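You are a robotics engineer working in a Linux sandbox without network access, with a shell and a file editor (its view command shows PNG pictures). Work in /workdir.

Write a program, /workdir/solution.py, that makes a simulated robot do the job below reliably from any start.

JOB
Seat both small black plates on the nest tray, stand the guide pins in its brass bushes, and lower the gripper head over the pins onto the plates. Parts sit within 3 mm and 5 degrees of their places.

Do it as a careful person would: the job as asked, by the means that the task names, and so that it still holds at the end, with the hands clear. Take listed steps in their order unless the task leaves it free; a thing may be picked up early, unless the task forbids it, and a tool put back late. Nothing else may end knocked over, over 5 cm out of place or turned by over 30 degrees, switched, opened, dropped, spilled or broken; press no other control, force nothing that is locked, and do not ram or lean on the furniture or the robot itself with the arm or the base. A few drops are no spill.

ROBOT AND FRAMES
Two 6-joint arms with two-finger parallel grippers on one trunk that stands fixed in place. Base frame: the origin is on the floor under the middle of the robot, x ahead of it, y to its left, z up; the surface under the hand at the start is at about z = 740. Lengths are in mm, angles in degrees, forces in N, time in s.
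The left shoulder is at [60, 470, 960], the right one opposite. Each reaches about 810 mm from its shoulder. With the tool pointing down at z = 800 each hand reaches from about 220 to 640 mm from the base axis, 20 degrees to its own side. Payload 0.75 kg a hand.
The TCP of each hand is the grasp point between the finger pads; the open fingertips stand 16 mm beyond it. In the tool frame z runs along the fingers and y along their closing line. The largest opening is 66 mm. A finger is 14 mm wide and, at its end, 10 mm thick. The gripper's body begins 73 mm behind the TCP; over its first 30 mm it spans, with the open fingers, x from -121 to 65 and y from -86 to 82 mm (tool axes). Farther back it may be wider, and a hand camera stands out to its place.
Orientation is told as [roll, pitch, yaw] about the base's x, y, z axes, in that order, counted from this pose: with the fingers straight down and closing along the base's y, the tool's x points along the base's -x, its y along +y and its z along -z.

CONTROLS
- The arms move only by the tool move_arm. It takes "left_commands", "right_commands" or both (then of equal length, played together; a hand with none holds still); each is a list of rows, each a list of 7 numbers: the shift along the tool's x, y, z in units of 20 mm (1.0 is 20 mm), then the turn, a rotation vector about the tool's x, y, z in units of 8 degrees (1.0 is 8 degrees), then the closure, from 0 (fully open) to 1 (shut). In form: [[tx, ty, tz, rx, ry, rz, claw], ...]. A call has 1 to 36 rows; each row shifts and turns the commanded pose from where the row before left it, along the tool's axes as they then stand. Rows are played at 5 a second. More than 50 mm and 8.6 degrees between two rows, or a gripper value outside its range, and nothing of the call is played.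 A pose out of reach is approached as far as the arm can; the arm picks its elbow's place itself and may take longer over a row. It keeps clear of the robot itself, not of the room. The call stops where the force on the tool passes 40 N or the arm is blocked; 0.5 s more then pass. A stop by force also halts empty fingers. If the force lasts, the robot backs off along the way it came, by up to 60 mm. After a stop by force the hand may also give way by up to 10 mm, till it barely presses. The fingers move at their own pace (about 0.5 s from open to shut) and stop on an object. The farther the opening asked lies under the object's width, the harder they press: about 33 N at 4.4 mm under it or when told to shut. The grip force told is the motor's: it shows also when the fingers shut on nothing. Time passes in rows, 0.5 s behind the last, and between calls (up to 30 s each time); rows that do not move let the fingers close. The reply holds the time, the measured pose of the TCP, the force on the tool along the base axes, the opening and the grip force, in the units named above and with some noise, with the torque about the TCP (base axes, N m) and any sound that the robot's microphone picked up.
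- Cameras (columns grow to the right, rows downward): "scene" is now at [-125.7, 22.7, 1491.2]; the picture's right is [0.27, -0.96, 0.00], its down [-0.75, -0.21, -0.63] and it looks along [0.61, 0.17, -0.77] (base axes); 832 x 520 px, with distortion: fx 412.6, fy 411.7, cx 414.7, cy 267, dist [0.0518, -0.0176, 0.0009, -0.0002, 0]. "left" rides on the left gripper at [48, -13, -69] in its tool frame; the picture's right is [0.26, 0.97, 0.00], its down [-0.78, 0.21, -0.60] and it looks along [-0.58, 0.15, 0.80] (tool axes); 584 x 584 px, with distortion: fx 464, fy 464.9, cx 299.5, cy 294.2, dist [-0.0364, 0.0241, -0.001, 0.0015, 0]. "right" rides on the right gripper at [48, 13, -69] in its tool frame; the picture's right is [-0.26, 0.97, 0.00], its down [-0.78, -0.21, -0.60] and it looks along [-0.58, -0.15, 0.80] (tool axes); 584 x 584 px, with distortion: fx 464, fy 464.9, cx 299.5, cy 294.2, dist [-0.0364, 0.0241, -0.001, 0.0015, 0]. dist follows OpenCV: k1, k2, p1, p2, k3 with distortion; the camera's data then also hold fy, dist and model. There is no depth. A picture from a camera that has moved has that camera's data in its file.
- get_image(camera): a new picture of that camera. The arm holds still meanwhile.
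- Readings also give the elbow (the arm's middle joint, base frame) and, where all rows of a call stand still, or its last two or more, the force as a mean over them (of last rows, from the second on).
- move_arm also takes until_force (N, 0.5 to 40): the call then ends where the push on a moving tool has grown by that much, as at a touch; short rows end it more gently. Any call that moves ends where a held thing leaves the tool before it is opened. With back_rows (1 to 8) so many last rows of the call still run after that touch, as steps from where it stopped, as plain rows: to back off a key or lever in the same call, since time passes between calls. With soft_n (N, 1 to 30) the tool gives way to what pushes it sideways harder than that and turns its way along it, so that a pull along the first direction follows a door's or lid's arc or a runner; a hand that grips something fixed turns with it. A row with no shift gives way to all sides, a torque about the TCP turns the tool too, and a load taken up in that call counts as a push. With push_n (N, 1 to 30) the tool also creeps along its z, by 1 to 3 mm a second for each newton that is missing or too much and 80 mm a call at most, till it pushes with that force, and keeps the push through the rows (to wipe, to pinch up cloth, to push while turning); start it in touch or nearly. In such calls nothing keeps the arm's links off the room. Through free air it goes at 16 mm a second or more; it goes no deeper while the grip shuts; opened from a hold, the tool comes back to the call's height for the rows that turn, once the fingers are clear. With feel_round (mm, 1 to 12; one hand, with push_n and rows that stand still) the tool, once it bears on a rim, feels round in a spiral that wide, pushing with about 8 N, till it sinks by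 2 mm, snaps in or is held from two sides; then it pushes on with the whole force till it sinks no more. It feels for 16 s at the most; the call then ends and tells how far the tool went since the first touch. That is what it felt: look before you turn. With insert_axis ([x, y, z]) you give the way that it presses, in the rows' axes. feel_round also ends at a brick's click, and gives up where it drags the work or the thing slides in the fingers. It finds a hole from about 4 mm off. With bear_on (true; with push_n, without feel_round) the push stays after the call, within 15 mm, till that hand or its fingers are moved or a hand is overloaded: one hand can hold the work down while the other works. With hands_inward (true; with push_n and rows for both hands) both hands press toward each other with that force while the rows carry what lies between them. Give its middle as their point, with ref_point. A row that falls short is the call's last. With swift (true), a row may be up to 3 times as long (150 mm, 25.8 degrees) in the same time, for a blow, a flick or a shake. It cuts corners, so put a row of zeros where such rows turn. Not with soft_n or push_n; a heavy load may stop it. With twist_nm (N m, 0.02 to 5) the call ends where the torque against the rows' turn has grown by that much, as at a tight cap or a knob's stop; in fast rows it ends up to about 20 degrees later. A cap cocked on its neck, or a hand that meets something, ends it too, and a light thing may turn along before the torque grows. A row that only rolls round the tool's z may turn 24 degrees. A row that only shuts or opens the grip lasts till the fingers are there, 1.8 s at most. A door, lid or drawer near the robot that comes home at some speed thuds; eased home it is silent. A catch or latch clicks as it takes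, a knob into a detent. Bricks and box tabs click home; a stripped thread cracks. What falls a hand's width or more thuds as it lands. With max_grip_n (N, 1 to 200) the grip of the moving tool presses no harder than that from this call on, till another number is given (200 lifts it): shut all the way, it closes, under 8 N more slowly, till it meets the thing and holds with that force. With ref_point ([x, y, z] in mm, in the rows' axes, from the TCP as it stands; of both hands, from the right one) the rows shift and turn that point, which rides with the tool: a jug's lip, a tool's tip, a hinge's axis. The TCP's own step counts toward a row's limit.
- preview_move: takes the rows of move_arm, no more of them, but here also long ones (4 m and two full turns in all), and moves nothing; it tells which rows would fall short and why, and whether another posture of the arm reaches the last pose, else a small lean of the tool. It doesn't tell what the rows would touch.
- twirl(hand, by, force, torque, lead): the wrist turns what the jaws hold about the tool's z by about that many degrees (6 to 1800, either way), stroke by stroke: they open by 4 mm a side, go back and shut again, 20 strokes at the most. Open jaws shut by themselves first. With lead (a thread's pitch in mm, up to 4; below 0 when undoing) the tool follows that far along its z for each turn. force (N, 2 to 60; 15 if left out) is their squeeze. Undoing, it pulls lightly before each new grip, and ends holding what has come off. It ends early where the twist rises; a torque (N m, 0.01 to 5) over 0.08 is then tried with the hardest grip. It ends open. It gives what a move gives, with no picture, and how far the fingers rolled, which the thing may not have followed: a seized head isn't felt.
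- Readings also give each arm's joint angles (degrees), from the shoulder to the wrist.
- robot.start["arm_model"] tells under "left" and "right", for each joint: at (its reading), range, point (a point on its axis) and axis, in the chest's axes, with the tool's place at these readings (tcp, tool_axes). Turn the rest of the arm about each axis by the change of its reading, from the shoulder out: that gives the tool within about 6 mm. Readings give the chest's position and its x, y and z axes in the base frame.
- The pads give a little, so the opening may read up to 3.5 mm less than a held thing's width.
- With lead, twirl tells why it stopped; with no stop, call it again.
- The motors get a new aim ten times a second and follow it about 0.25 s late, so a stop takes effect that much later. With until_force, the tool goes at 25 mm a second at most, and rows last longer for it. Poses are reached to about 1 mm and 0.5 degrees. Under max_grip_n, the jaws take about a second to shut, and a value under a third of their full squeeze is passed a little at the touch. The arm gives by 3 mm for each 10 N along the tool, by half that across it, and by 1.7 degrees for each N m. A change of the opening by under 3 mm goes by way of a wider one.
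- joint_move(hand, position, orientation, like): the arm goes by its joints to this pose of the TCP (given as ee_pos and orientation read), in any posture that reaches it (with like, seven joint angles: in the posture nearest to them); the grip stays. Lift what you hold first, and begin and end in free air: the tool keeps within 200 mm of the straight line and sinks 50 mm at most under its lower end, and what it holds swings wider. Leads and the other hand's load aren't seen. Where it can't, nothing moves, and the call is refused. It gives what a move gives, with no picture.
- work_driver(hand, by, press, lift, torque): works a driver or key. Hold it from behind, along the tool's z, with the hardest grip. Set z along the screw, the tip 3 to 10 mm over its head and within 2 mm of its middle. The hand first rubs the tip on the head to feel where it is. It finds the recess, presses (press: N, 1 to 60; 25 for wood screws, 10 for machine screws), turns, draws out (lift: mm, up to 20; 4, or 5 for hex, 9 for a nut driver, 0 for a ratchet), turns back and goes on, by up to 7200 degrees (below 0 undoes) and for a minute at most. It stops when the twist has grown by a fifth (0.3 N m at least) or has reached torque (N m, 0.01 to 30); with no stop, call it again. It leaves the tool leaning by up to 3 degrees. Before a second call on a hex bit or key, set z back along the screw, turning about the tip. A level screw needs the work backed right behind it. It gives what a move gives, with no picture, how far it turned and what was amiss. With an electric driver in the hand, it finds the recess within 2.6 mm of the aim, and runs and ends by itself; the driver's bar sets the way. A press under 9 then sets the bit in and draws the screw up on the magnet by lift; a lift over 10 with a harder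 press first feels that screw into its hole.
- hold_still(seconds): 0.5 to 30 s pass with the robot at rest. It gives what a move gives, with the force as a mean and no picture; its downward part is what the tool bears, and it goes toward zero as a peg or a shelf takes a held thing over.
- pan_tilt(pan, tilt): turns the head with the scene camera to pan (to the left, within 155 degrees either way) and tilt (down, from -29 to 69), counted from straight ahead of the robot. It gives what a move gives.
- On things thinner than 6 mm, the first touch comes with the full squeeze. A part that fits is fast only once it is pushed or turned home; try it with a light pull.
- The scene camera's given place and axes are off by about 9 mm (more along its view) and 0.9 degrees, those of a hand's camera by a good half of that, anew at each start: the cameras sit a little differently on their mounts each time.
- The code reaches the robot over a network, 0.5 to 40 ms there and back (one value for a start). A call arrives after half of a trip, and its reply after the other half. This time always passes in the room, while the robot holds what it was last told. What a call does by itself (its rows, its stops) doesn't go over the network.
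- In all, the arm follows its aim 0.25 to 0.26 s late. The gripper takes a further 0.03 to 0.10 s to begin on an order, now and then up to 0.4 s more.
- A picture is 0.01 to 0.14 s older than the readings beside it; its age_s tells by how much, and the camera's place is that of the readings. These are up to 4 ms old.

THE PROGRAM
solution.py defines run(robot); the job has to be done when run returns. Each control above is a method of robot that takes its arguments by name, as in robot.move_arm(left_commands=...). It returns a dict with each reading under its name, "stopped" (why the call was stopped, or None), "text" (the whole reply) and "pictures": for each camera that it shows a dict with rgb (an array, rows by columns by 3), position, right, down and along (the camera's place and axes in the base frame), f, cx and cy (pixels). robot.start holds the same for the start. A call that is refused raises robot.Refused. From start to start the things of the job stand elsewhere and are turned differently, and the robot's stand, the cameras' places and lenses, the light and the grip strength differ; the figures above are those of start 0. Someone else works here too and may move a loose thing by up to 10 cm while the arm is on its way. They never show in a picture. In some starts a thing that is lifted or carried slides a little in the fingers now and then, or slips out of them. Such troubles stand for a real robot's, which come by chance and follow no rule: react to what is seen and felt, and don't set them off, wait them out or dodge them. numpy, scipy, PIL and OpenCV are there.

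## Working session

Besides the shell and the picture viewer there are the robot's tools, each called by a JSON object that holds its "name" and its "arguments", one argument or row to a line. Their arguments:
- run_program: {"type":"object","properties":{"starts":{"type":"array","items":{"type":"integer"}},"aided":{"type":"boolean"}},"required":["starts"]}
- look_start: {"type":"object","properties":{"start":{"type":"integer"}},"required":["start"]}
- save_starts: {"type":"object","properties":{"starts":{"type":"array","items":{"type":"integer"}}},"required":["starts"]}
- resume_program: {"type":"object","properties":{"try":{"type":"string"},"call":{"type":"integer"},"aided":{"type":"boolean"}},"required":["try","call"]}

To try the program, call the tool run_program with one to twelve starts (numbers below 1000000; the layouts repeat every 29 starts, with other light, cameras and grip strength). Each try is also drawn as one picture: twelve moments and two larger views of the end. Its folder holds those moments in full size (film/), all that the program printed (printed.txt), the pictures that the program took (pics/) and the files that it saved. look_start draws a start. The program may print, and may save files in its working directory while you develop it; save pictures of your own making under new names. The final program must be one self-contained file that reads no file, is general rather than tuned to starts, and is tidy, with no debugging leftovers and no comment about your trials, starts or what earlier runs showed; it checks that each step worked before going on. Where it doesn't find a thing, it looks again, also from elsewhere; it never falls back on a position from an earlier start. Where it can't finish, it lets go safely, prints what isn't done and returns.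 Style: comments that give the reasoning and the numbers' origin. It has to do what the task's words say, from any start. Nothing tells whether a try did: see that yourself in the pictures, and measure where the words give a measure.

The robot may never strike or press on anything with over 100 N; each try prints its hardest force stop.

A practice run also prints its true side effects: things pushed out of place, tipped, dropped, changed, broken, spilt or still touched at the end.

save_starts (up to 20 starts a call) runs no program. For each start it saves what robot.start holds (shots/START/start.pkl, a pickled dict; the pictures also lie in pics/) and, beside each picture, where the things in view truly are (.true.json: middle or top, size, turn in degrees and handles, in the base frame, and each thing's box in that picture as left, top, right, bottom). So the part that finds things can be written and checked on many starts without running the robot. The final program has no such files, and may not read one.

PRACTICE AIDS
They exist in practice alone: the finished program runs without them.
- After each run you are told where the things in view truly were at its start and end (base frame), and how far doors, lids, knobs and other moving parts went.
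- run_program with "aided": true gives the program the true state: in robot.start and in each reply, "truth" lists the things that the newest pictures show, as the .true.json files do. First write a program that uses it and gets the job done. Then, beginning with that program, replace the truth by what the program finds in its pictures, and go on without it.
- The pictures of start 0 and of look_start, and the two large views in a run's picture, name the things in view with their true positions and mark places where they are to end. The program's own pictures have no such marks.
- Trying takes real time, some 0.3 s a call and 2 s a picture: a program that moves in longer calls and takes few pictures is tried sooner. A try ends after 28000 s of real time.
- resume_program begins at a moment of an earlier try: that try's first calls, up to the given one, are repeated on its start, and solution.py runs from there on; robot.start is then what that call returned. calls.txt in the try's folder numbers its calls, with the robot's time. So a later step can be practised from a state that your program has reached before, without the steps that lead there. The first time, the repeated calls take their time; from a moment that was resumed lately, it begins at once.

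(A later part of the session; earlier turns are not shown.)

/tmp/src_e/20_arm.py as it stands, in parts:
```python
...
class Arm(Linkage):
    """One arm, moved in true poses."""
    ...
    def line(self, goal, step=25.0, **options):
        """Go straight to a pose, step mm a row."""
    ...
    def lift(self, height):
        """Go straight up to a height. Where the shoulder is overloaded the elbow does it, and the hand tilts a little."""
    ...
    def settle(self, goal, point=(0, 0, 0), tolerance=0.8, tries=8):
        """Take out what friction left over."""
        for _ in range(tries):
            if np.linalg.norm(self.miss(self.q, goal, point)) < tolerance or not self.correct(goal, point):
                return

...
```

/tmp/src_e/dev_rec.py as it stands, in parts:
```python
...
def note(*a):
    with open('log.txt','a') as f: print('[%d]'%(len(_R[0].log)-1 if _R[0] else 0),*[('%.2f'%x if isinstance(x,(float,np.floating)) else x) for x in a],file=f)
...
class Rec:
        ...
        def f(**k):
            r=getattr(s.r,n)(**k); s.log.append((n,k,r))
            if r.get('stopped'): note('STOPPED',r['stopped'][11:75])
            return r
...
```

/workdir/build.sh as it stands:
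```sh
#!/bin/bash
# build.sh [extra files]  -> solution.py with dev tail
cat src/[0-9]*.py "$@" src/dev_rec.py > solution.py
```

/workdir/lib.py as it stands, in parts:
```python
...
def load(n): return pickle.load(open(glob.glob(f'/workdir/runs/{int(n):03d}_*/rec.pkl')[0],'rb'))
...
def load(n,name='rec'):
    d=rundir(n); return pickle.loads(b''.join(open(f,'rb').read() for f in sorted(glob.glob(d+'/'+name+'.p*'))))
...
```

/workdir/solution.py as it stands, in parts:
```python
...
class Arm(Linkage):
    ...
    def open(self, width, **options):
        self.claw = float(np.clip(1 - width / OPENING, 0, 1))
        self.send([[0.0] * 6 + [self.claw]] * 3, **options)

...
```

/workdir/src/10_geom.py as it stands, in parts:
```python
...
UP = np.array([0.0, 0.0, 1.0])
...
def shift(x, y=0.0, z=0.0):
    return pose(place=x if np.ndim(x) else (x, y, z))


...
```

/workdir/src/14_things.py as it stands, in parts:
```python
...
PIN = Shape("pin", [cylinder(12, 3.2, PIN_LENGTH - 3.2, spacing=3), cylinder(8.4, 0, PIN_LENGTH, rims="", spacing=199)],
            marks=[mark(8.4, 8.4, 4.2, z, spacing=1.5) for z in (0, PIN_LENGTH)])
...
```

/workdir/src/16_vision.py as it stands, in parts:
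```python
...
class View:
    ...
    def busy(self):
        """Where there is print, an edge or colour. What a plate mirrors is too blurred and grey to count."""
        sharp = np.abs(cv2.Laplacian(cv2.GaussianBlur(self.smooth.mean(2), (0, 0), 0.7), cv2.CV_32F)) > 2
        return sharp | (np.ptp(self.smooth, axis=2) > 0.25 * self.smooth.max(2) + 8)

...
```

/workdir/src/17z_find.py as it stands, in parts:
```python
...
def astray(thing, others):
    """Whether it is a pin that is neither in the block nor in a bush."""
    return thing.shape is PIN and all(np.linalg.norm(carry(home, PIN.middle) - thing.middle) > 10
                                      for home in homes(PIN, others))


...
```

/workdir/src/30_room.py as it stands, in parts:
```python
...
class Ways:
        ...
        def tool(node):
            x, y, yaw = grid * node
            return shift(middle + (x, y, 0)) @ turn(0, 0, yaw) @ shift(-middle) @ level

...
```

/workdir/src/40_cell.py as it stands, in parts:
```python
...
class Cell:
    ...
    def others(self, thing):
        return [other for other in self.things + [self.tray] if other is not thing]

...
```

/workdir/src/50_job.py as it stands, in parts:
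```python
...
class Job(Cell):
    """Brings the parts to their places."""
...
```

```bash
cd /workdir && cat exp_stress.py; echo ----; cat exp_slide.py; echo ---; cat lg.sh; cat src/20_arm.py
```

```text
# ---- DEV: let go of things on the way now and then
DROPS={'plate':0.6,'pin':0.0,'head':0.9}
_swing=Arm.swing; _rng=[]; _seen=[]; _left={'plate':1,'pin':2,'head':1}
def swing(self,q,step=40.0):
    if not _rng: _rng.append(np.random.default_rng(int(abs(self.robot.start['left_ee_pos'][0])*10)+SEED))
    r=_rng[0]
    if self.load and self.load not in _seen and _left[self.load.shape.name] and gap(self.tool,self.forward(q))[0]>60 and abs(self.load.pose[2,2])>.7:
        _seen.append(self.load)
        if r.random()<DROPS[self.load.shape.name]:
            _left[self.load.shape.name]-=1
            tilt=(0,0,0,0,-14,0) if self.load.shape is PIN and r.random()<.6 else 0
            _swing(self,self.q+(q-self.q)*r.uniform(.1,.9)+tilt); note('DROP',self.load.shape.name,carry(self.tool,self.load.middle))
            self.open(min(self.width+8,66)); self.open(0); self.stopped='dropped'; return False
    return _swing(self,q,step)
Arm.swing=swing
SEED=0
_pick=Job.pick; _n=[0]
def pick(self,thing,stance):
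    _pick(self,thing,stance)
    if self.busy.load:
        _n[0]+=1
        if _n[0]==int(abs(self.robot.start['left_ee_pos'][1])*10)%5+1:
            M=self.tray.pose@nudge((-22,14,0,0,0,4))@inverse(self.tray.pose); note('EXP tray belief moved')
            for t in [t for t in self.things if t.shape in PLACES and self.placed(t)]+[self.tray]: t.pose=M@t.pose
            self.plan=Plan(self.plan.shape,M@self.plan.goal,self.arms.values(),self.others(None),self.origin)
Job.pick=pick
----


# ---- DEV: drag plates by the top; pins held too high
def drag_test(self,thing,force,d):
    best=None
    for arm in self.arms.values():
        for spin,lean in itertools.product((0,90,180,270),(0,15,30)):
            g=Grip(PLATE,turn(0,0,spin)@tips_down_to(0,10,lean),0,0,True,UP); st=stance(arm,g,thing.pose,self.relief())
            if st and stance(arm,g,shift(d)@thing.pose,self.relief()) and (best is None or st.cost+lean/20<best[0]): best=st.cost+lean/20,st,lean
    if not best: return
    st=best[1]; arm=st.arm; self.busy=arm; arm.open(0); tool=st.pose@st.grip.pose
    self.travel(arm,shift(30*UP)@tool); arm.line(shift(5*UP)@tool); arm.settle(shift(5*UP)@tool,tolerance=1.5,tries=3)
    t0=(self.picture(arm),truth('plate',thing.middle))[1]
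    if force<0:
        arm.line(shift(0,0,-2+force)@tool,step=4); note('pressed',arm.tool[2,3]-tool[2,3],arm.force); a=arm.tool
        arm.line(shift(d+(0,0,-2+force))@tool,step=5)
    else:
        arm.sink(shift(-2*UP)@tool); a=arm.tool; note('touch',arm.tool[2,3]-tool[2,3],arm.force)
        arm.line(shift(d)@arm.tool,step=5,push_n=force); arm.wound=np.zeros(6)
    note('dragged',force,'lean',best[2],arm.tool[:3,3]-a[:3,3],arm.force); arm.lift(arm.tool[2,3]+50); arm.open(OPENING)
    v=self.picture(arm); t1=truth('plate',thing.middle); note('DRAG',force,d,t0,t1)
    thing.pose=shift(np.array(t1[0])-t0[0])@shift(thing.middle)@turn(0,0,t1[1]-t0[1])@shift(-thing.middle)@thing.pose
def work(self):
    thing=min(self.of(PLATE),key=lambda t:t.middle[2])
    for i,f in enumerate((3,6,-3,-6)):
        try: drag_test(self,thing,f,thing.pose[:3,i//2]*25*(-1)**i)
        except Mishap as e: note('MISHAP',e)
    _open=Arm.open
    for k,s in enumerate((42,30,44,20,44,38)):
        try:
            pins=self.of(PIN); thing=([p for p in pins if astray(p,self.others(p))] or [p for p in pins if self.placed(p)] or pins)[0]
            goal=self.vacant(PIN)[0]; self.plan=Plan(PIN,goal,self.arms.values(),self.others(thing),self.origin); pick=self.plan.pick(thing.pose)[1]
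            if astray(thing,self.others(thing)): s=0
            def opn(arm,w,**k):
                if w==0 and s: T=shift(s*UP)@arm.tool; arm.line(T,step=10); arm.settle(T)
                _open(arm,w,**k)
            Arm.open=opn; note('SLIDE',s,pick.arm.side,angle((pick.pose@pick.grip.pose)[:3,2],-UP))
            try: self.pick(thing,pick)
            finally: Arm.open=_open
            if self.busy.load: self.busy.load.pose=shift(s*self.busy.tool[2,:3])@self.busy.load.pose; self.busy.lift(self.busy.tool[2,3]+40)
            while self.busy.load: self.deliver(self.busy)
        except Mishap as e:
            note('MISHAP',e); self.recover(True)
Job.work=work
---
#!/bin/bash
# lg.sh run.start [pattern to keep]
d=$(printf "runs/%03d_start%s" ${1%.*} ${1#*.})
if [ -n "$2" ]; then grep -E "$2" $d/log.txt | cut -c1-${W:-170}; else grep -v "check\|home?\|found\|STOPPED\|tray" $d/log.txt | cut -c1-${W:-170}; fi


# ---------------------------------------------------------------- moving an arm

# How far the arm's weight drags the shoulder and elbow below their aim.
SAG = np.array([0.0, 0.6, 0.35, 0.0, 0.0, 0.0])
# What a miss counts: sideways in full, height and tilt little, as things are set down by feel,
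# and a degree of yaw what it makes at the head's bushes.
MISS_WEIGHTS = np.array([1.0, 1.0, 0.3, 0.6, 0.6, 1.5])
TOUCH = 10.0  # N: over what friction mostly puts into the force reading during a short move


class Arm(Linkage):
    """One arm, moved in true poses."""

    def __init__(self, robot, side):
        super().__init__(side)
        self.robot, self.given = robot, Linkage(side)
        self.wound = np.zeros(6)  # how far each joint's aim is ahead of it, within the dead band
        self.claw = 0.0
        self.load = None  # what the hand holds, with its pose in the tool frame
        self.holding = 0.0  # the opening when it was gripped
        self.take(robot.start)

    def take(self, reply):
        self.stopped = reply["stopped"] or next((key for key in reply if "out of reach" in key), None)
        # The third of the seven joints is fixed. The angles are less noisy than the pose reading.
        self.reading = np.delete(np.array(reply[self.side + "_joint angles"], float), 2)
        self.width = reply[self.side + "_gripper_width"]
        self.force = np.array(reply[self.side + "_force"], float)  # DEV

    @property
    def q(self):
        return self.reading + self.offsets

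    @property
    def tool(self):
        return self.forward(self.q)

    @property
    def cloud(self):
        """Points on the hand and its load."""
        return np.vstack([HAND_POINTS, finger_points(self.width)] + ([self.load.cloud] if self.load else []))

    def lost(self):
        """Whether the fingers have shut on the place of what they held."""
        return self.load is not None and self.width < min(self.holding - 4, 6)

    def dead_band(self, q):
        """Half the play that friction gives each joint, from stepping the arm to and fro.

        The shoulder's grows with the load on it, and so with the hand's distance.
        """
        distance = np.linalg.norm((self.forward(q)[:3, 3] - SHOULDER[self.side])[:2])
        return np.array([0.12, 0.22 + 0.00105 * distance, 0.42, 0.1, 0.1, 0.1])

    def rest(self):
        """Wait till the joints stand still."""
        for _ in range(8):
            before = self.reading
            self.take(self.robot.hold_still(seconds=0.5))
            if np.abs(self.reading - before).max() < 0.15:
                return

    def send(self, rows, **options):
        self.take(self.robot.move_arm(**{self.side + "_commands": rows}, **options))

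    def play(self, path, rest=1, **options):
        """Run through true joint angles. Each joint is aimed a dead band ahead, so that it follows.

        Rows count from the commanded pose, which is never told, so they are built as steps from
        where the arm is read to be. Returns False if the move was stopped.
        """
        begin = last = self.q
        aim, rows = self.given.forward(self.reading + self.wound - SAG), []
        for q in path:
            band, shoulder = self.dead_band(q), (last + self.wound)[1]
            self.wound = np.clip(self.wound + 15 * (q - last), -band, band)
            goal = self.given.forward(q - self.offsets + self.wound - SAG)
            step = numbers(inverse(aim) @ goal)
            rise = (shoulder - (q + self.wound)[1]) / 0.4 if self.moment(last, self.load) > EASY_MOMENT else 0
            parts = int(max(np.linalg.norm(step[:3]) / 48, np.linalg.norm(step[3:]) / 8.4, rise)) + 1
            for i in range(parts):
                row = numbers(inverse(nudge(step * i / parts)) @ nudge(step * (i + 1) / parts))
                rows.append([*map(float, row / [20, 20, 20, 8, 8, 8]), self.claw])
            last, aim = q, goal
        rows += [[0.0] * 6 + [self.claw]] * rest
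        for first in range(0, len(rows), 36):
            self.send(rows[first:first + 36], **options)
            if self.stopped:
                self.wound = np.zeros(6)
                return False
        if np.abs(last - begin).max() < 3:
            self.wound = np.clip(self.wound + last - self.q, -band, band)
        return True

    def line(self, goal, step=25.0, **options):
        """Go straight to a pose, step mm a row."""
        here = self.tool
        spin = numbers(goal @ inverse(here))[3:]
        way = goal[:3, 3] - here[:3, 3]
        count = int(max(np.linalg.norm(way) / step, np.linalg.norm(spin) / 6)) + 1
        path = [self.solve(shift(here[:3, 3] + way * t) @ turn(spin * t) @ pose(here[:3, :3]), slack=8)
                for t in np.arange(1, count + 1) / count]
        if any(q is None for q in path):
            raise Mishap("a straight move leaves the %s arm's reach" % self.side)
        return self.play(path, **options)

    def lift(self, height):
        """Go straight up to a height. Where the shoulder is overloaded the elbow does it, and the hand tilts a little."""
        for _ in range(3):
            here, path = self.tool, [self.q]
            across = unit(np.cross(UP, here[:3, 3] - SHOULDER[self.side]))
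            for z in np.linspace(here[2, 3], height, int(abs(height - here[2, 3]) / 8) + 2)[1:]:
                tilts = (self.solve(shift(*here[:2, 3], z) @ turn(across * tilt) @ pose(here[:3, :3]), slack=8)
                         for tilt in np.arange(0, 20, 0.25))
                path += itertools.islice((q for q in tilts if q is not None and self.manages(path[-1], q)), 1)
            if height - here[2, 3] < 5 or len(path) == 1 or not self.play(path[1:]):
                return

    def withdraw(self, distance):
        """Back away along the fingers; where the reach ends, straight up."""
        here = self.tool
        way = (self.solve(here @ shift(0, 0, -back), slack=8) for back in np.arange(distance, 0, -10)[::-1])
        self.play(list(itertools.takewhile(lambda q: q is not None, way)) or [self.q])
        self.lift(here[2, 3] - distance * here[2, 2] - 5)

    def manages(self, begin, end, moment=SURE_MOMENT):
        """Whether the shoulder is strong enough for this small step."""
        return end[1] > begin[1] - 0.02 or self.moment(end, self.load) < moment

    def miss(self, q, goal, point):
        T = self.forward(q)
        return MISS_WEIGHTS * np.r_[carry(T, point) - carry(goal, point), numbers(T @ inverse(goal))[3:]]

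    def correct(self, goal, point, **options):
        """One step toward a pose near by, for a point of the tool's frame.

        The big joints stick, so they are left alone when nearly right, and the wrist makes up for them.
        """
        q, want = self.q, self.solve(goal, slack=8)
        if want is None:
            raise Mishap("a place lies beyond the %s arm's reach" % self.side)
        q = np.where(np.abs(want - q) > (0.12, 0.17, 0.22, 0, 0, 0), want, q)
        q[3:] = least_squares(lambda wrist: self.miss(np.r_[q[:3], wrist], goal, point), q[3:], max_nfev=4).x
        return self.play([q], **options)

    def settle(self, goal, point=(0, 0, 0), tolerance=0.8, tries=8):
        """Take out what friction left over."""
        for _ in range(tries):
            if np.linalg.norm(self.miss(self.q, goal, point)) < tolerance or not self.correct(goal, point):
                return

    def sink(self, goal, point=(0, 0, 0)):
        """Go down to a pose, or till something is in the way. Returns whether it has got there, or nearly.

        Friction too can stop the hand, so it tries harder as long as that brings it on.
        """
        for force in (TOUCH, 1.5 * TOUCH, 2 * TOUCH):
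            before = carry(self.tool, point)[2]
            self.line(goal, step=4, until_force=force)
            height = carry(self.tool, point)[2]
            note('  sink', self.miss(self.q, goal, point) / MISS_WEIGHTS, self.force)  # DEV
            if height < carry(goal, point)[2] + 3.5:
                return True
            if self.lost() or force > TOUCH and height > before - 1:
                break
        return False

    def feel(self, radius):
        """Press the load down lightly and feel round for its hole."""
        self.send([[0.0] * 6 + [self.claw]] * 3, push_n=5, feel_round=radius, insert_axis=(-self.tool[2, :3]).tolist())
        self.wound = np.zeros(6)

    def open(self, width, **options):
        self.claw = float(np.clip(1 - width / OPENING, 0, 1))
        self.send([[0.0] * 6 + [self.claw]] * 3, **options)

    def swing(self, q, step=40.0):
        """Go to the joint angles q, all joints together, starting and ending gently."""
        begin = self.q
        poses = [self.forward(begin + (q - begin) * t) for t in np.linspace(0, 1, 9)]
        length, turned = np.sum([gap(a, b) for a, b in zip(poses, poses[1:])], axis=0)
        count = int(max(length / step, turned / 7)) + 2
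        pace = np.minimum(np.minimum(np.arange(count) + 1, count - np.arange(count)), 2.0)
        return self.play([begin + (q - begin) * t for t in np.cumsum(pace) / pace.sum()], rest=2)
```

```bash
cd /workdir && ./build.sh && python -c "import ast;ast.parse(open('solution.py').read())"
```

```text
(no output)
```

{"name": "run_program", "arguments": {
  "starts": [1019],
  "aided": true
}}

```text
start 1019: the program ran to its end; ended at 597 s after 249 calls; force stops 0; side effects: none; picture: runs/051_start1019/film.png
truly, at the start (base frame, mm): small black plate middle [453.0, 194.0, 744.0], turned 52.0 degrees; guide pin middle [313.0, -84.0, 792.0], turned -80.0 degrees; small black plate middle [568.0, 7.0, 744.0], turned -106.0 degrees; guide pin middle [363.0, -75.0, 792.0], turned -80.0 degrees; gripper head middle [628.0, 160.0, 785.0], turned 85.0 degrees; pin block middle [338.0, -80.0, 752.0], turned -80.0 degrees; case middle [320.0, -205.0, 748.0], turned -87.0 degrees; ribbed rest middle [455.0, 15.0, 748.0], turned -90.0 degrees; nest tray middle [315.0, 140.0, 757.0], turned -90.0 degrees; case middle [440.0, -205.0, 748.0], turned -92.0 degrees; blue plug middle [324.0, 351.0, 746.0], turned -90.0 degrees; red plug middle [392.0, 351.0, 746.0], turned -90.0 degrees; yellow plug middle [256.0, 351.0, 746.0], turned -90.0 degrees; blue plug middle [358.0, 441.0, 746.0], turned -90.0 degrees; yellow plug middle [290.0, 441.0, 746.0], turned -90.0 degrees; parking stand middle [555.0, 145.0, 761.0], turned -90.0 degrees
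truly, at the end (base frame, mm): small black plate middle [315.0, 108.0, 772.0], turned 90.0 degrees; guide pin middle [315.0, 224.0, 801.0], turned 15.0 degrees; small black plate middle [315.0, 172.0, 772.0], turned 90.0 degrees; guide pin middle [315.0, 56.0, 801.0], turned -83.0 degrees; gripper head middle [315.0, 141.0, 821.0], turned -90.0 degrees; brown mailer middle [353.0, -515.0, 741.0], turned -90.0 degrees; brown mailer front wall middle [279.0, -515.0, 741.0], turned to 0.0 degrees (shut 90.0, open 0.0); blue plug middle [358.0, 441.0, 746.0], turned -90.0 degrees; yellow plug middle [290.0, 441.0, 746.0], turned -90.0 degrees; brown mailer right front ear middle [280.0, -615.0, 741.0], turned to -0.0 degrees (shut 90.0, open 0.0); brown mailer back wall middle [428.0, -515.0, 741.0], turned to -0.0 degrees (shut 90.0, open 0.0); brown mailer right outer wall middle [353.0, -628.0, 741.0], turned to -0.0 degrees (shut 90.0, open 0.0); red plug middle [426.0, 441.0, 746.0], turned -90.0 degrees; brown mailer left front ear middle [280.0, -415.0, 741.0], turned to -0.0 degrees (shut 90.0, open 0.0); brown mailer left outer wall middle [353.0, -402.0, 741.0], turned to -0.0 degrees (shut 90.0, open 0.0); brown mailer right back ear middle [426.0, -615.0, 741.0], turned to 0.0 degrees (shut 90.0, open 0.0)
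truly, parts that move: brown mailer front wall turns from 90 (shut) to 0 (open) degrees: 0 at the start, 0 to 0 on the way, 0 at the end; brown mailer back wall turns from 90 (shut) to 0 (open) degrees: -0 at the start, -0 to -0 on the way, -0 at the end; brown mailer right front ear turns from 90 (shut) to 0 (open) degrees: -0 at the start, -0 to -0 on the way, -0 at the end; brown mailer right outer wall turns from 90 (shut) to 0 (open) degrees: -0 at the start, -0 to -0 on the way, -0 at the end; brown mailer left front ear turns from 90 (shut) to 0 (open) degrees: -0 at the start, -0 to -0 on the way, -0 at the end; brown mailer left outer wall turns from 90 (shut) to 0 (open) degrees: -0 at the start, -0 to -0 on the way, -0 at the end; brown mailer right back ear turns from 90 (shut) to 0 (open) degrees: 0 at the start, 0 to 0 on the way, 0 at the end; brown mailer left back ear turns from 90 (shut) to 0 (open) degrees: 0 at the start, 0 to 0 on the way, 0 at the end
The plates are seated, the pins stand in the bushes, and the head rests on the plates.
calls 250 pics 53 cpu 176
```

```bash
cd /workdir && W=190 ./lg.sh 51.1019 'PLAN|PUT|gauge|stood|MISHAP|after|held|FELT' 
```

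```text
[72] PLAN plate 0 3.17 ('left', 46, 33, 62)
[87] held 0.91 0.91 115 w 45.10 [ 0.8  0.1  0.2  0.1  0.2 -0.6] [569.1  10.7 787. ] ([567.0, 7.0, 787.0], -106.0, 0)
[87] PUT True 0.50 59.10 [-0.2 32.  32. ]
[92] held 0.93 0.93 121 w 45.10 [ 0.7  0.   0.7 -0.  -3.3  0.1] [317.5 173.6 792.3] ([316.0, 171.0, 792.0], 90.0, 4)
[98] after 0.93 118 [-0.3  0.1 -0.4] tilt 0.21 True ([315.0, 172.0, 772.0], 90.0, 0)
[98] PLAN plate 0 1.78 ('left', 46, 0, 62)
[113] held 0.92 0.92 140 w 45.10 [-1.3  0.  -0.5 -0.  -0.3 -0. ] [454.7 197.7 786. ] ([453.0, 194.0, 786.0], 52.0, 0)
[113] PUT True 1.50 55.10 [  0.2 -32.   32. ]
[117] held 0.91 0.91 139 w 45.10 [ 0.1  0.   4.   0.2 -0.2  0.1] [316.5 110.9 786.3] ([314.0, 108.0, 786.0], 90.0, 1)
[125] after 0.88 136 [ 0.1  0.1 -0.6] tilt 0.14 True ([315.0, 108.0, 772.0], 90.0, 0)
[125] PLAN pin 0 0.23 ('left', 12, 12, 28)
[141] held 0.68 0.68 35 w 11.30 [ 0.6  0.1  0.3  0.   0.1 -0. ] [316.5 -81.8 859.4] ([313.0, -84.0, 859.0], -79.0, 1)
[141] PUT True 0.00 29.30 [-0.4 84.  60.5]
[146] held 0.83 0.83 36 w 11.30 [ 0.4 -0.  -0.   0.1  0.6 -0. ] [316.1 226.7 868.5] ([315.0, 224.0, 868.0], 15.0, 0)
[148] gauge 1.03 [ 1.7 -2.3  1.  -0.7 -0.8  0.6] [-1.5  3.6 12.2]
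[153] STOPPED row 3 (left hand): it sank and bears again, or is held from two 
[153] FELT [-0.  -0.5  0.2 -0.5  0.2 -0.1] [-0.2  0.4  1.6]
[157] after 0.87 82 [0.7 0.2 0.9] tilt 0.57 True ([315.0, 224.0, 801.0], 15.0, 0)
[157] PLAN pin 0 0.23 ('right', 12, 12, 28)
[176] held 0.81 0.81 32 w 10.80 [ 0.5  0.1 -0.3 -0.1  0.7  0. ] [365.2 -72.  858.3] ([362.0, -76.0, 858.0], -80.0, 0)
[176] PUT True 0.00 28.80 [  0.4 -84.   60.5]
[181] held 0.66 0.66 33 w 10.80 [-0.1  0.   0.3  0.1 -0.1 -0. ] [318.8  58.7 867.4] ([316.0, 55.0, 867.0], -91.0, 1)
[183] gauge -0.07 [ 4.   1.1 -0.1  1.2 -0.3 -0.3] [-0.3 -0.2  0.7]
[195] STOPPED row 3 (right hand): it sank and bears again, or is held from two
[195] FELT [ 1.   0.3 -0.4  0.8 -0.6 -0.1] [-1.2 -1.3  3.9]
[199] after 0.74 80 [ 1.7  0.1 -0.2] tilt 0.11 True ([315.0, 56.0, 801.0], -83.0, 0)
[199] PLAN head 0 4.24 ('left', 44, 30, 60)
[214] held 0.69 0.69 145 w 43.50 [ 0.   0.   1.2 -0.3 -0.1 -0.5] [630.6 165.3 785. ] ([629.0, 160.0, 786.0], 85.0, 0)
[220] held 0.82 0.82 144 w 43.50 [-0.2  0.1 -0.1 -0.   0.6 -0. ] [527.3 286.9 785.3] ([527.0, 283.0, 786.0], 145.0, 0)
[223] held 0.80 0.80 145 w 43.50 [ 0.1 -0.  -0.1  0.  -0.1  0. ] [524.6 286.  825.7] ([524.0, 281.0, 826.0], 145.0, 1)
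[223] PUT True 0.00 61.50 [ 0.  -0.  81.4]
[228] held 0.80 0.80 142 w 43.50 [ 0.   0.  -0.1  0.1  0.2 -0. ] [313.6 143.4 885.7] ([312.0, 141.0, 885.0], -90.0, 0)
[232] held 0.76 0.76 142 w 43.50 [-0.   0.   0.   0.   0.1 -0. ] [317.1 142.9 827. ] ([315.0, 140.0, 826.0], -90.0, 1)
[237] after 0.86 233 [0.5 1.3 0.2] tilt 0.43 True ([315.0, 141.0, 821.0], -90.0, 0)
```

```bash
cd /workdir && cat > exp_slide2.py <<'EOF'


# ---- DEV: pins held too high, at the pick and again at the regrip; then take them out again and repeat
_undone=Job.undone
Job.undone=lambda s:[x for x in _undone(s) if x is PIN]
_pick=Job.pick; _open=Arm.open; _regrip=Job.regrip; _S=[42,30,44,20,38,44]; _G=[36,0,0,24,0,42,0]
def _high(f,self,s,*a):
    def opn(arm,w,**k):
        if w==0 and s: T=shift(s*UP)@arm.tool; arm.line(T,step=10); arm.settle(T)
        _open(arm,w,**k)
    Arm.open=opn; note('SLIDE',s)
    try: f(self,*a)
    finally: Arm.open=_open
    if self.busy.load and s: self.busy.load.pose=shift(s*self.busy.tool[2,:3])@self.busy.load.pose; self.busy.lift(self.busy.tool[2,3]+40)
def pick(self,thing,stance): _high(_pick,self,_S.pop(0) if _S and not astray(thing,self.others(thing)) else 0,thing,stance)
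def regrip(self,*a): _high(_regrip,self,_G.pop(0) if _G else 0,*a)
Job.pick=pick; Job.regrip=regrip
EOF
./build.sh exp_slide2.py
```

```text
(no output)
```

{"name": "run_program", "arguments": {
  "starts": [1019,3,5,8],
  "aided": true
}}

```text
start 1019: the program ran to its end; ended at 876 s after 319 calls; force stops 0; side effects: teach pin0 on the floor; picture: runs/052_start1019/film.png
truly, at the start (base frame, mm): small black plate middle [453.0, 194.0, 744.0], turned 52.0 degrees; guide pin middle [313.0, -84.0, 792.0], turned -80.0 degrees; small black plate middle [568.0, 7.0, 744.0], turned -106.0 degrees; guide pin middle [363.0, -75.0, 792.0], turned -80.0 degrees; gripper head middle [628.0, 160.0, 785.0], turned 85.0 degrees; pin block middle [338.0, -80.0, 752.0], turned -80.0 degrees; case middle [320.0, -205.0, 748.0], turned -87.0 degrees; ribbed rest middle [455.0, 15.0, 748.0], turned -90.0 degrees; nest tray middle [315.0, 140.0, 757.0], turned -90.0 degrees; case middle [440.0, -205.0, 748.0], turned -92.0 degrees; blue plug middle [324.0, 351.0, 746.0], turned -90.0 degrees; red plug middle [392.0, 351.0, 746.0], turned -90.0 degrees; yellow plug middle [256.0, 351.0, 746.0], turned -90.0 degrees; blue plug middle [358.0, 441.0, 746.0], turned -90.0 degrees; yellow plug middle [290.0, 441.0, 746.0], turned -90.0 degrees; parking stand middle [555.0, 145.0, 761.0], turned -90.0 degrees
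truly, at the end (base frame, mm): small black plate middle [453.0, 194.0, 744.0], turned 52.0 degrees; small black plate middle [568.0, 7.0, 744.0], turned -106.0 degrees; guide pin middle [315.0, 56.0, 801.0], turned 77.0 degrees; gripper head middle [628.0, 160.0, 785.0], turned 85.0 degrees; brown mailer middle [353.0, -515.0, 741.0], turned -90.0 degrees; brown mailer front wall middle [279.0, -515.0, 741.0], turned to 0.0 degrees (shut 90.0, open 0.0); blue plug middle [358.0, 441.0, 746.0], turned -90.0 degrees; yellow plug middle [290.0, 441.0, 746.0], turned -90.0 degrees; brown mailer right front ear middle [280.0, -615.0, 741.0], turned to -0.0 degrees (shut 90.0, open 0.0); brown mailer back wall middle [428.0, -515.0, 741.0], turned to -0.0 degrees (shut 90.0, open 0.0); brown mailer right outer wall middle [353.0, -628.0, 741.0], turned to -0.0 degrees (shut 90.0, open 0.0); red plug middle [426.0, 441.0, 746.0], turned -90.0 degrees; brown mailer left front ear middle [280.0, -415.0, 741.0], turned to -0.0 degrees (shut 90.0, open 0.0); brown mailer left outer wall middle [353.0, -402.0, 741.0], turned to -0.0 degrees (shut 90.0, open 0.0); brown mailer right back ear middle [426.0, -615.0, 741.0], turned to 0.0 degrees (shut 90.0, open 0.0); brown mailer right wall top middle [353.0, -660.0, 741.0], turned to -0.0 degrees (shut 90.0, open 0.0)
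truly, parts that move: brown mailer front wall turns from 90 (shut) to 0 (open) degrees: 0 at the start, 0 to 0 on the way, 0 at the end; brown mailer back wall turns from 90 (shut) to 0 (open) degrees: -0 at the start, -0 to -0 on the way, -0 at the end; brown mailer right front ear turns from 90 (shut) to 0 (open) degrees: -0 at the start, -0 to -0 on the way, -0 at the end; brown mailer left front ear turns from 90 (shut) to 0 (open) degrees: -0 at the start, -0 to -0 on the way, -0 at the end; brown mailer right outer wall turns from 90 (shut) to 0 (open) degrees: -0 at the start, -0 to -0 on the way, -0 at the end; brown mailer left outer wall turns from 90 (shut) to 0 (open) degrees: -0 at the start, -0 to -0 on the way, -0 at the end; brown mailer right back ear turns from 90 (shut) to 0 (open) degrees: 0 at the start, 0 to 0 on the way, 0 at the end; brown mailer left back ear turns from 90 (shut) to 0 (open) degrees: 0 at the start, 0 to 0 on the way, 0 at the end
Trouble: the pin fell over.
Stopped because a pin can't be found. Not in place: pin.
calls 320 pics 72 cpu 305

start 3: the program ran to its end; ended at 1250 s after 420 calls; force stops 0; side effects: none; picture: runs/052_start3/film.png
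truly, at the start (base frame, mm): small black plate middle [510.0, 149.0, 752.0], turned -179.0 degrees; guide pin middle [337.0, 27.0, 792.0], turned -79.0 degrees; small black plate middle [504.0, -91.0, 752.0], turned -113.0 degrees; guide pin middle [386.0, 37.0, 792.0], turned -79.0 degrees; gripper head middle [606.0, 98.0, 793.0], turned -78.0 degrees; nest tray middle [365.0, 190.0, 757.0], turned -90.0 degrees; blue plug middle [374.0, 401.0, 746.0], turned -90.0 degrees; yellow plug middle [306.0, 401.0, 746.0], turned -90.0 degrees; pin block middle [362.0, 32.0, 752.0], turned -79.0 degrees; red plug middle [442.0, 401.0, 746.0], turned -90.0 degrees; ribbed rest middle [499.0, 54.0, 748.0], turned -88.0 degrees; yellow plug middle [340.0, 491.0, 746.0], turned -90.0 degrees; blue plug middle [408.0, 491.0, 746.0], turned -90.0 degrees; parking stand middle [598.0, 152.0, 761.0], turned -78.0 degrees; case middle [484.0, -197.0, 748.0], turned -55.0 degrees; red plug middle [476.0, 491.0, 746.0], turned -90.0 degrees
truly, at the end (base frame, mm): small black plate middle [510.0, 149.0, 752.0], turned -179.0 degrees; guide pin middle [365.0, 274.0, 801.0], turned 89.0 degrees; small black plate middle [504.0, -91.0, 752.0], turned -113.0 degrees; guide pin middle [364.0, 253.0, 760.0], turned 90.0 degrees; gripper head middle [606.0, 98.0, 793.0], turned -78.0 degrees; yellow plug middle [340.0, 491.0, 746.0], turned -90.0 degrees; brown mailer right front ear middle [330.0, -565.0, 741.0], turned to -0.0 degrees (shut 90.0, open 0.0); brown mailer front wall middle [329.0, -465.0, 741.0], turned to 0.0 degrees (shut 90.0, open 0.0); blue plug middle [408.0, 491.0, 746.0], turned -90.0 degrees; brown mailer middle [403.0, -465.0, 741.0], turned -90.0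 degrees; brown mailer right outer wall middle [403.0, -578.0, 741.0], turned to -0.0 degrees (shut 90.0, open 0.0); yellow plug middle [306.0, 401.0, 746.0], turned -90.0 degrees; blue plug middle [374.0, 401.0, 746.0], turned -90.0 degrees; brown mailer right wall top middle [403.0, -610.0, 741.0], turned to -0.0 degrees (shut 90.0, open 0.0); red plug middle [476.0, 491.0, 746.0], turned -90.0 degrees; brown mailer right inner wall middle [403.0, -641.0, 741.0], turned to -0.0 degrees (shut 90.0, open 0.0)
truly, parts that move: brown mailer left inner wall turns from 90 (shut) to 0 (open) degrees: -0 at the start, -0 to -0 on the way, -0 at the end; brown mailer right front ear turns from 90 (shut) to 0 (open) degrees: -0 at the start, -0 to -0 on the way, -0 at the end; brown mailer front wall turns from 90 (shut) to 0 (open) degrees: 0 at the start, 0 to 0 on the way, 0 at the end; brown mailer right outer wall turns from 90 (shut) to 0 (open) degrees: -0 at the start, -0 to -0 on the way, -0 at the end; brown mailer right wall top turns from 90 (shut) to 0 (open) degrees: -0 at the start, -0 to -0 on the way, -0 at the end; brown mailer right inner wall turns from 90 (shut) to 0 (open) degrees: -0 at the start, -0 to -0 on the way, -0 at the end; brown mailer right back ear turns from 90 (shut) to 0 (open) degrees: 0 at the start, 0 to 0 on the way, 0 at the end; brown mailer left front ear turns from 90 (shut) to 0 (open) degrees: -0 at the start, -0 to -0 on the way, -0 at the end
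Trouble: the pin fell over.
Trouble: no hand can bring the pin to its place.
Trouble: the pin is no longer where it was.
Trouble: no hand can bring the pin to its place.
Trouble: the pin is no longer where it was.
Stopped because no hand can bring the pin to its place. Not in place: pin.
calls 421 pics 107 cpu 474

start 5: the program ran to its end; ended at 626 s after 224 calls; force stops 0; side effects: none; picture: runs/052_start5/film.png
truly, at the start (base frame, mm): small black plate middle [467.0, 227.0, 746.0], turned 69.0 degrees; guide pin middle [287.0, 65.0, 792.0], turned -98.0 degrees; small black plate middle [430.0, -1.0, 744.0], turned -84.0 degrees; guide pin middle [337.0, 57.0, 792.0], turned -98.0 degrees; gripper head middle [663.0, 203.0, 789.0], turned 113.0 degrees; red plug middle [392.0, 452.0, 746.0], turned -90.0 degrees; case middle [320.0, -105.0, 748.0], turned -87.0 degrees; nest tray middle [315.0, 240.0, 757.0], turned -90.0 degrees; case middle [440.0, -105.0, 748.0], turned -92.0 degrees; pin block middle [312.0, 61.0, 752.0], turned -98.0 degrees; blue plug middle [324.0, 452.0, 746.0], turned -90.0 degrees; parking stand middle [591.0, 209.0, 761.0], turned -125.0 degrees; red plug middle [426.0, 542.0, 746.0], turned -90.0 degrees; yellow plug middle [256.0, 452.0, 746.0], turned -90.0 degrees; blue plug middle [358.0, 542.0, 746.0], turned -90.0 degrees; brown mailer left inner wall middle [353.0, -239.0, 741.0], turned to -0.0 degrees (shut 90.0, open 0.0)
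truly, at the end (base frame, mm): small black plate middle [467.0, 227.0, 746.0], turned 69.0 degrees; guide pin middle [315.0, 156.0, 801.0], turned 87.0 degrees; small black plate middle [430.0, -1.0, 744.0], turned -84.0 degrees; guide pin middle [315.0, 324.0, 801.0], turned 120.0 degrees; gripper head middle [663.0, 203.0, 789.0], turned 113.0 degrees; yellow plug middle [290.0, 542.0, 746.0], turned -90.0 degrees; blue plug middle [358.0, 542.0, 746.0], turned -90.0 degrees; brown mailer right outer wall middle [353.0, -527.0, 741.0], turned to -0.0 degrees (shut 90.0, open 0.0); blue plug middle [324.0, 452.0, 746.0], turned -90.0 degrees; brown mailer right wall top middle [353.0, -560.0, 741.0], turned to -0.0 degrees (shut 90.0, open 0.0); brown mailer right front ear middle [280.0, -514.0, 741.0], turned to -0.0 degrees (shut 90.0, open 0.0); yellow plug middle [256.0, 452.0, 746.0], turned -90.0 degrees; red plug middle [392.0, 452.0, 746.0], turned -90.0 degrees; brown mailer right inner wall middle [353.0, -591.0, 741.0], turned to -0.0 degrees (shut 90.0, open 0.0); red plug middle [426.0, 542.0, 746.0], turned -90.0 degrees; brown mailer right back ear middle [426.0, -514.0, 741.0], turned to 0.0 degrees (shut 90.0, open 0.0)
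truly, parts that move: brown mailer left inner wall turns from 90 (shut) to 0 (open) degrees: -0 at the start, -0 to -0 on the way, -0 at the end; brown mailer right outer wall turns from 90 (shut) to 0 (open) degrees: -0 at the start, -0 to -0 on the way, -0 at the end; brown mailer right wall top turns from 90 (shut) to 0 (open) degrees: -0 at the start, -0 to -0 on the way, -0 at the end; brown mailer right front ear turns from 90 (shut) to 0 (open) degrees: -0 at the start, -0 to -0 on the way, -0 at the end; brown mailer right inner wall turns from 90 (shut) to 0 (open) degrees: -0 at the start, -0 to -0 on the way, -0 at the end; brown mailer right back ear turns from 90 (shut) to 0 (open) degrees: 0 at the start, 0 to 0 on the way, 0 at the end; brown mailer front wall turns from 90 (shut) to 0 (open) degrees: 0 at the start, 0 to 0 on the way, 0 at the end; brown mailer back wall turns from 90 (shut) to 0 (open) degrees: -0 at the start, -0 to -0 on the way, -0 at the end
Trouble: the fingers didn't get hold of the pin.
The plates are seated, the pins stand in the bushes, and the head rests on the plates.
calls 225 pics 46 cpu 155

start 8: the program ran to its end; ended at 515 s after 189 calls; force stops 0; side effects: none; picture: runs/052_start8/film.png
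truly, at the start (base frame, mm): small black plate middle [500.0, -35.0, 755.0], turned -27.0 degrees; guide pin middle [312.0, 35.0, 792.0], turned -115.0 degrees; small black plate middle [499.0, 214.0, 744.0], turned 137.0 degrees; guide pin middle [357.0, 14.0, 792.0], turned -115.0 degrees; gripper head middle [686.0, 208.0, 785.0], turned -102.0 degrees; case middle [370.0, -155.0, 748.0], turned -87.0 degrees; pin block middle [334.0, 25.0, 752.0], turned -115.0 degrees; nest tray middle [365.0, 190.0, 757.0], turned -90.0 degrees; case middle [490.0, -155.0, 748.0], turned -92.0 degrees; ribbed rest middle [487.0, 42.0, 748.0], turned -95.0 degrees; brown mailer left inner wall middle [403.0, -289.0, 741.0], turned to -0.0 degrees (shut 90.0, open 0.0); blue plug middle [374.0, 401.0, 746.0], turned -90.0 degrees; yellow plug middle [306.0, 401.0, 746.0], turned -90.0 degrees; red plug middle [442.0, 401.0, 746.0], turned -90.0 degrees; brown mailer left wall top middle [403.0, -320.0, 741.0], turned to -0.0 degrees (shut 90.0, open 0.0); parking stand middle [605.0, 195.0, 761.0], turned -90.0 degrees
truly, at the end (base frame, mm): small black plate middle [500.0, -35.0, 755.0], turned -27.0 degrees; guide pin middle [365.0, 274.0, 801.0], turned -93.0 degrees; small black plate middle [499.0, 214.0, 744.0], turned 137.0 degrees; guide pin middle [365.0, 106.0, 801.0], turned -100.0 degrees; gripper head middle [686.0, 208.0, 785.0], turned -102.0 degrees; yellow plug middle [340.0, 491.0, 746.0], turned -90.0 degrees; brown mailer right front ear middle [330.0, -565.0, 741.0], turned to -0.0 degrees (shut 90.0, open 0.0); brown mailer front wall middle [329.0, -465.0, 741.0], turned to 0.0 degrees (shut 90.0, open 0.0); blue plug middle [408.0, 491.0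, 746.0], turned -90.0 degrees; brown mailer right outer wall middle [403.0, -578.0, 741.0], turned to -0.0 degrees (shut 90.0, open 0.0); brown mailer middle [403.0, -465.0, 741.0], turned -90.0 degrees; yellow plug middle [306.0, 401.0, 746.0], turned -90.0 degrees; blue plug middle [374.0, 401.0, 746.0], turned -90.0 degrees; brown mailer right wall top middle [403.0, -610.0, 741.0], turned to -0.0 degrees (shut 90.0, open 0.0); red plug middle [476.0, 491.0, 746.0], turned -90.0 degrees; brown mailer right inner wall middle [403.0, -641.0, 741.0], turned to -0.0 degrees (shut 90.0, open 0.0)
truly, parts that move: brown mailer left inner wall turns from 90 (shut) to 0 (open) degrees: -0 at the start, -0 to -0 on the way, -0 at the end; brown mailer left wall top turns from 90 (shut) to 0 (open) degrees: -0 at the start, -0 to -0 on the way, -0 at the end; brown mailer right front ear turns from 90 (shut) to 0 (open) degrees: -0 at the start, -0 to -0 on the way, -0 at the end; brown mailer front wall turns from 90 (shut) to 0 (open) degrees: 0 at the start, 0 to 0 on the way, 0 at the end; brown mailer right outer wall turns from 90 (shut) to 0 (open) degrees: -0 at the start, -0 to -0 on the way, -0 at the end; brown mailer right wall top turns from 90 (shut) to 0 (open) degrees: -0 at the start, -0 to -0 on the way, -0 at the end; brown mailer right inner wall turns from 90 (shut) to 0 (open) degrees: -0 at the start, -0 to -0 on the way, -0 at the end; brown mailer left front ear turns from 90 (shut) to 0 (open) degrees: -0 at the start, -0 to -0 on the way, -0 at the end
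The plates are seated, the pins stand in the bushes, and the head rests on the plates.
calls 190 pics 41 cpu 122
```

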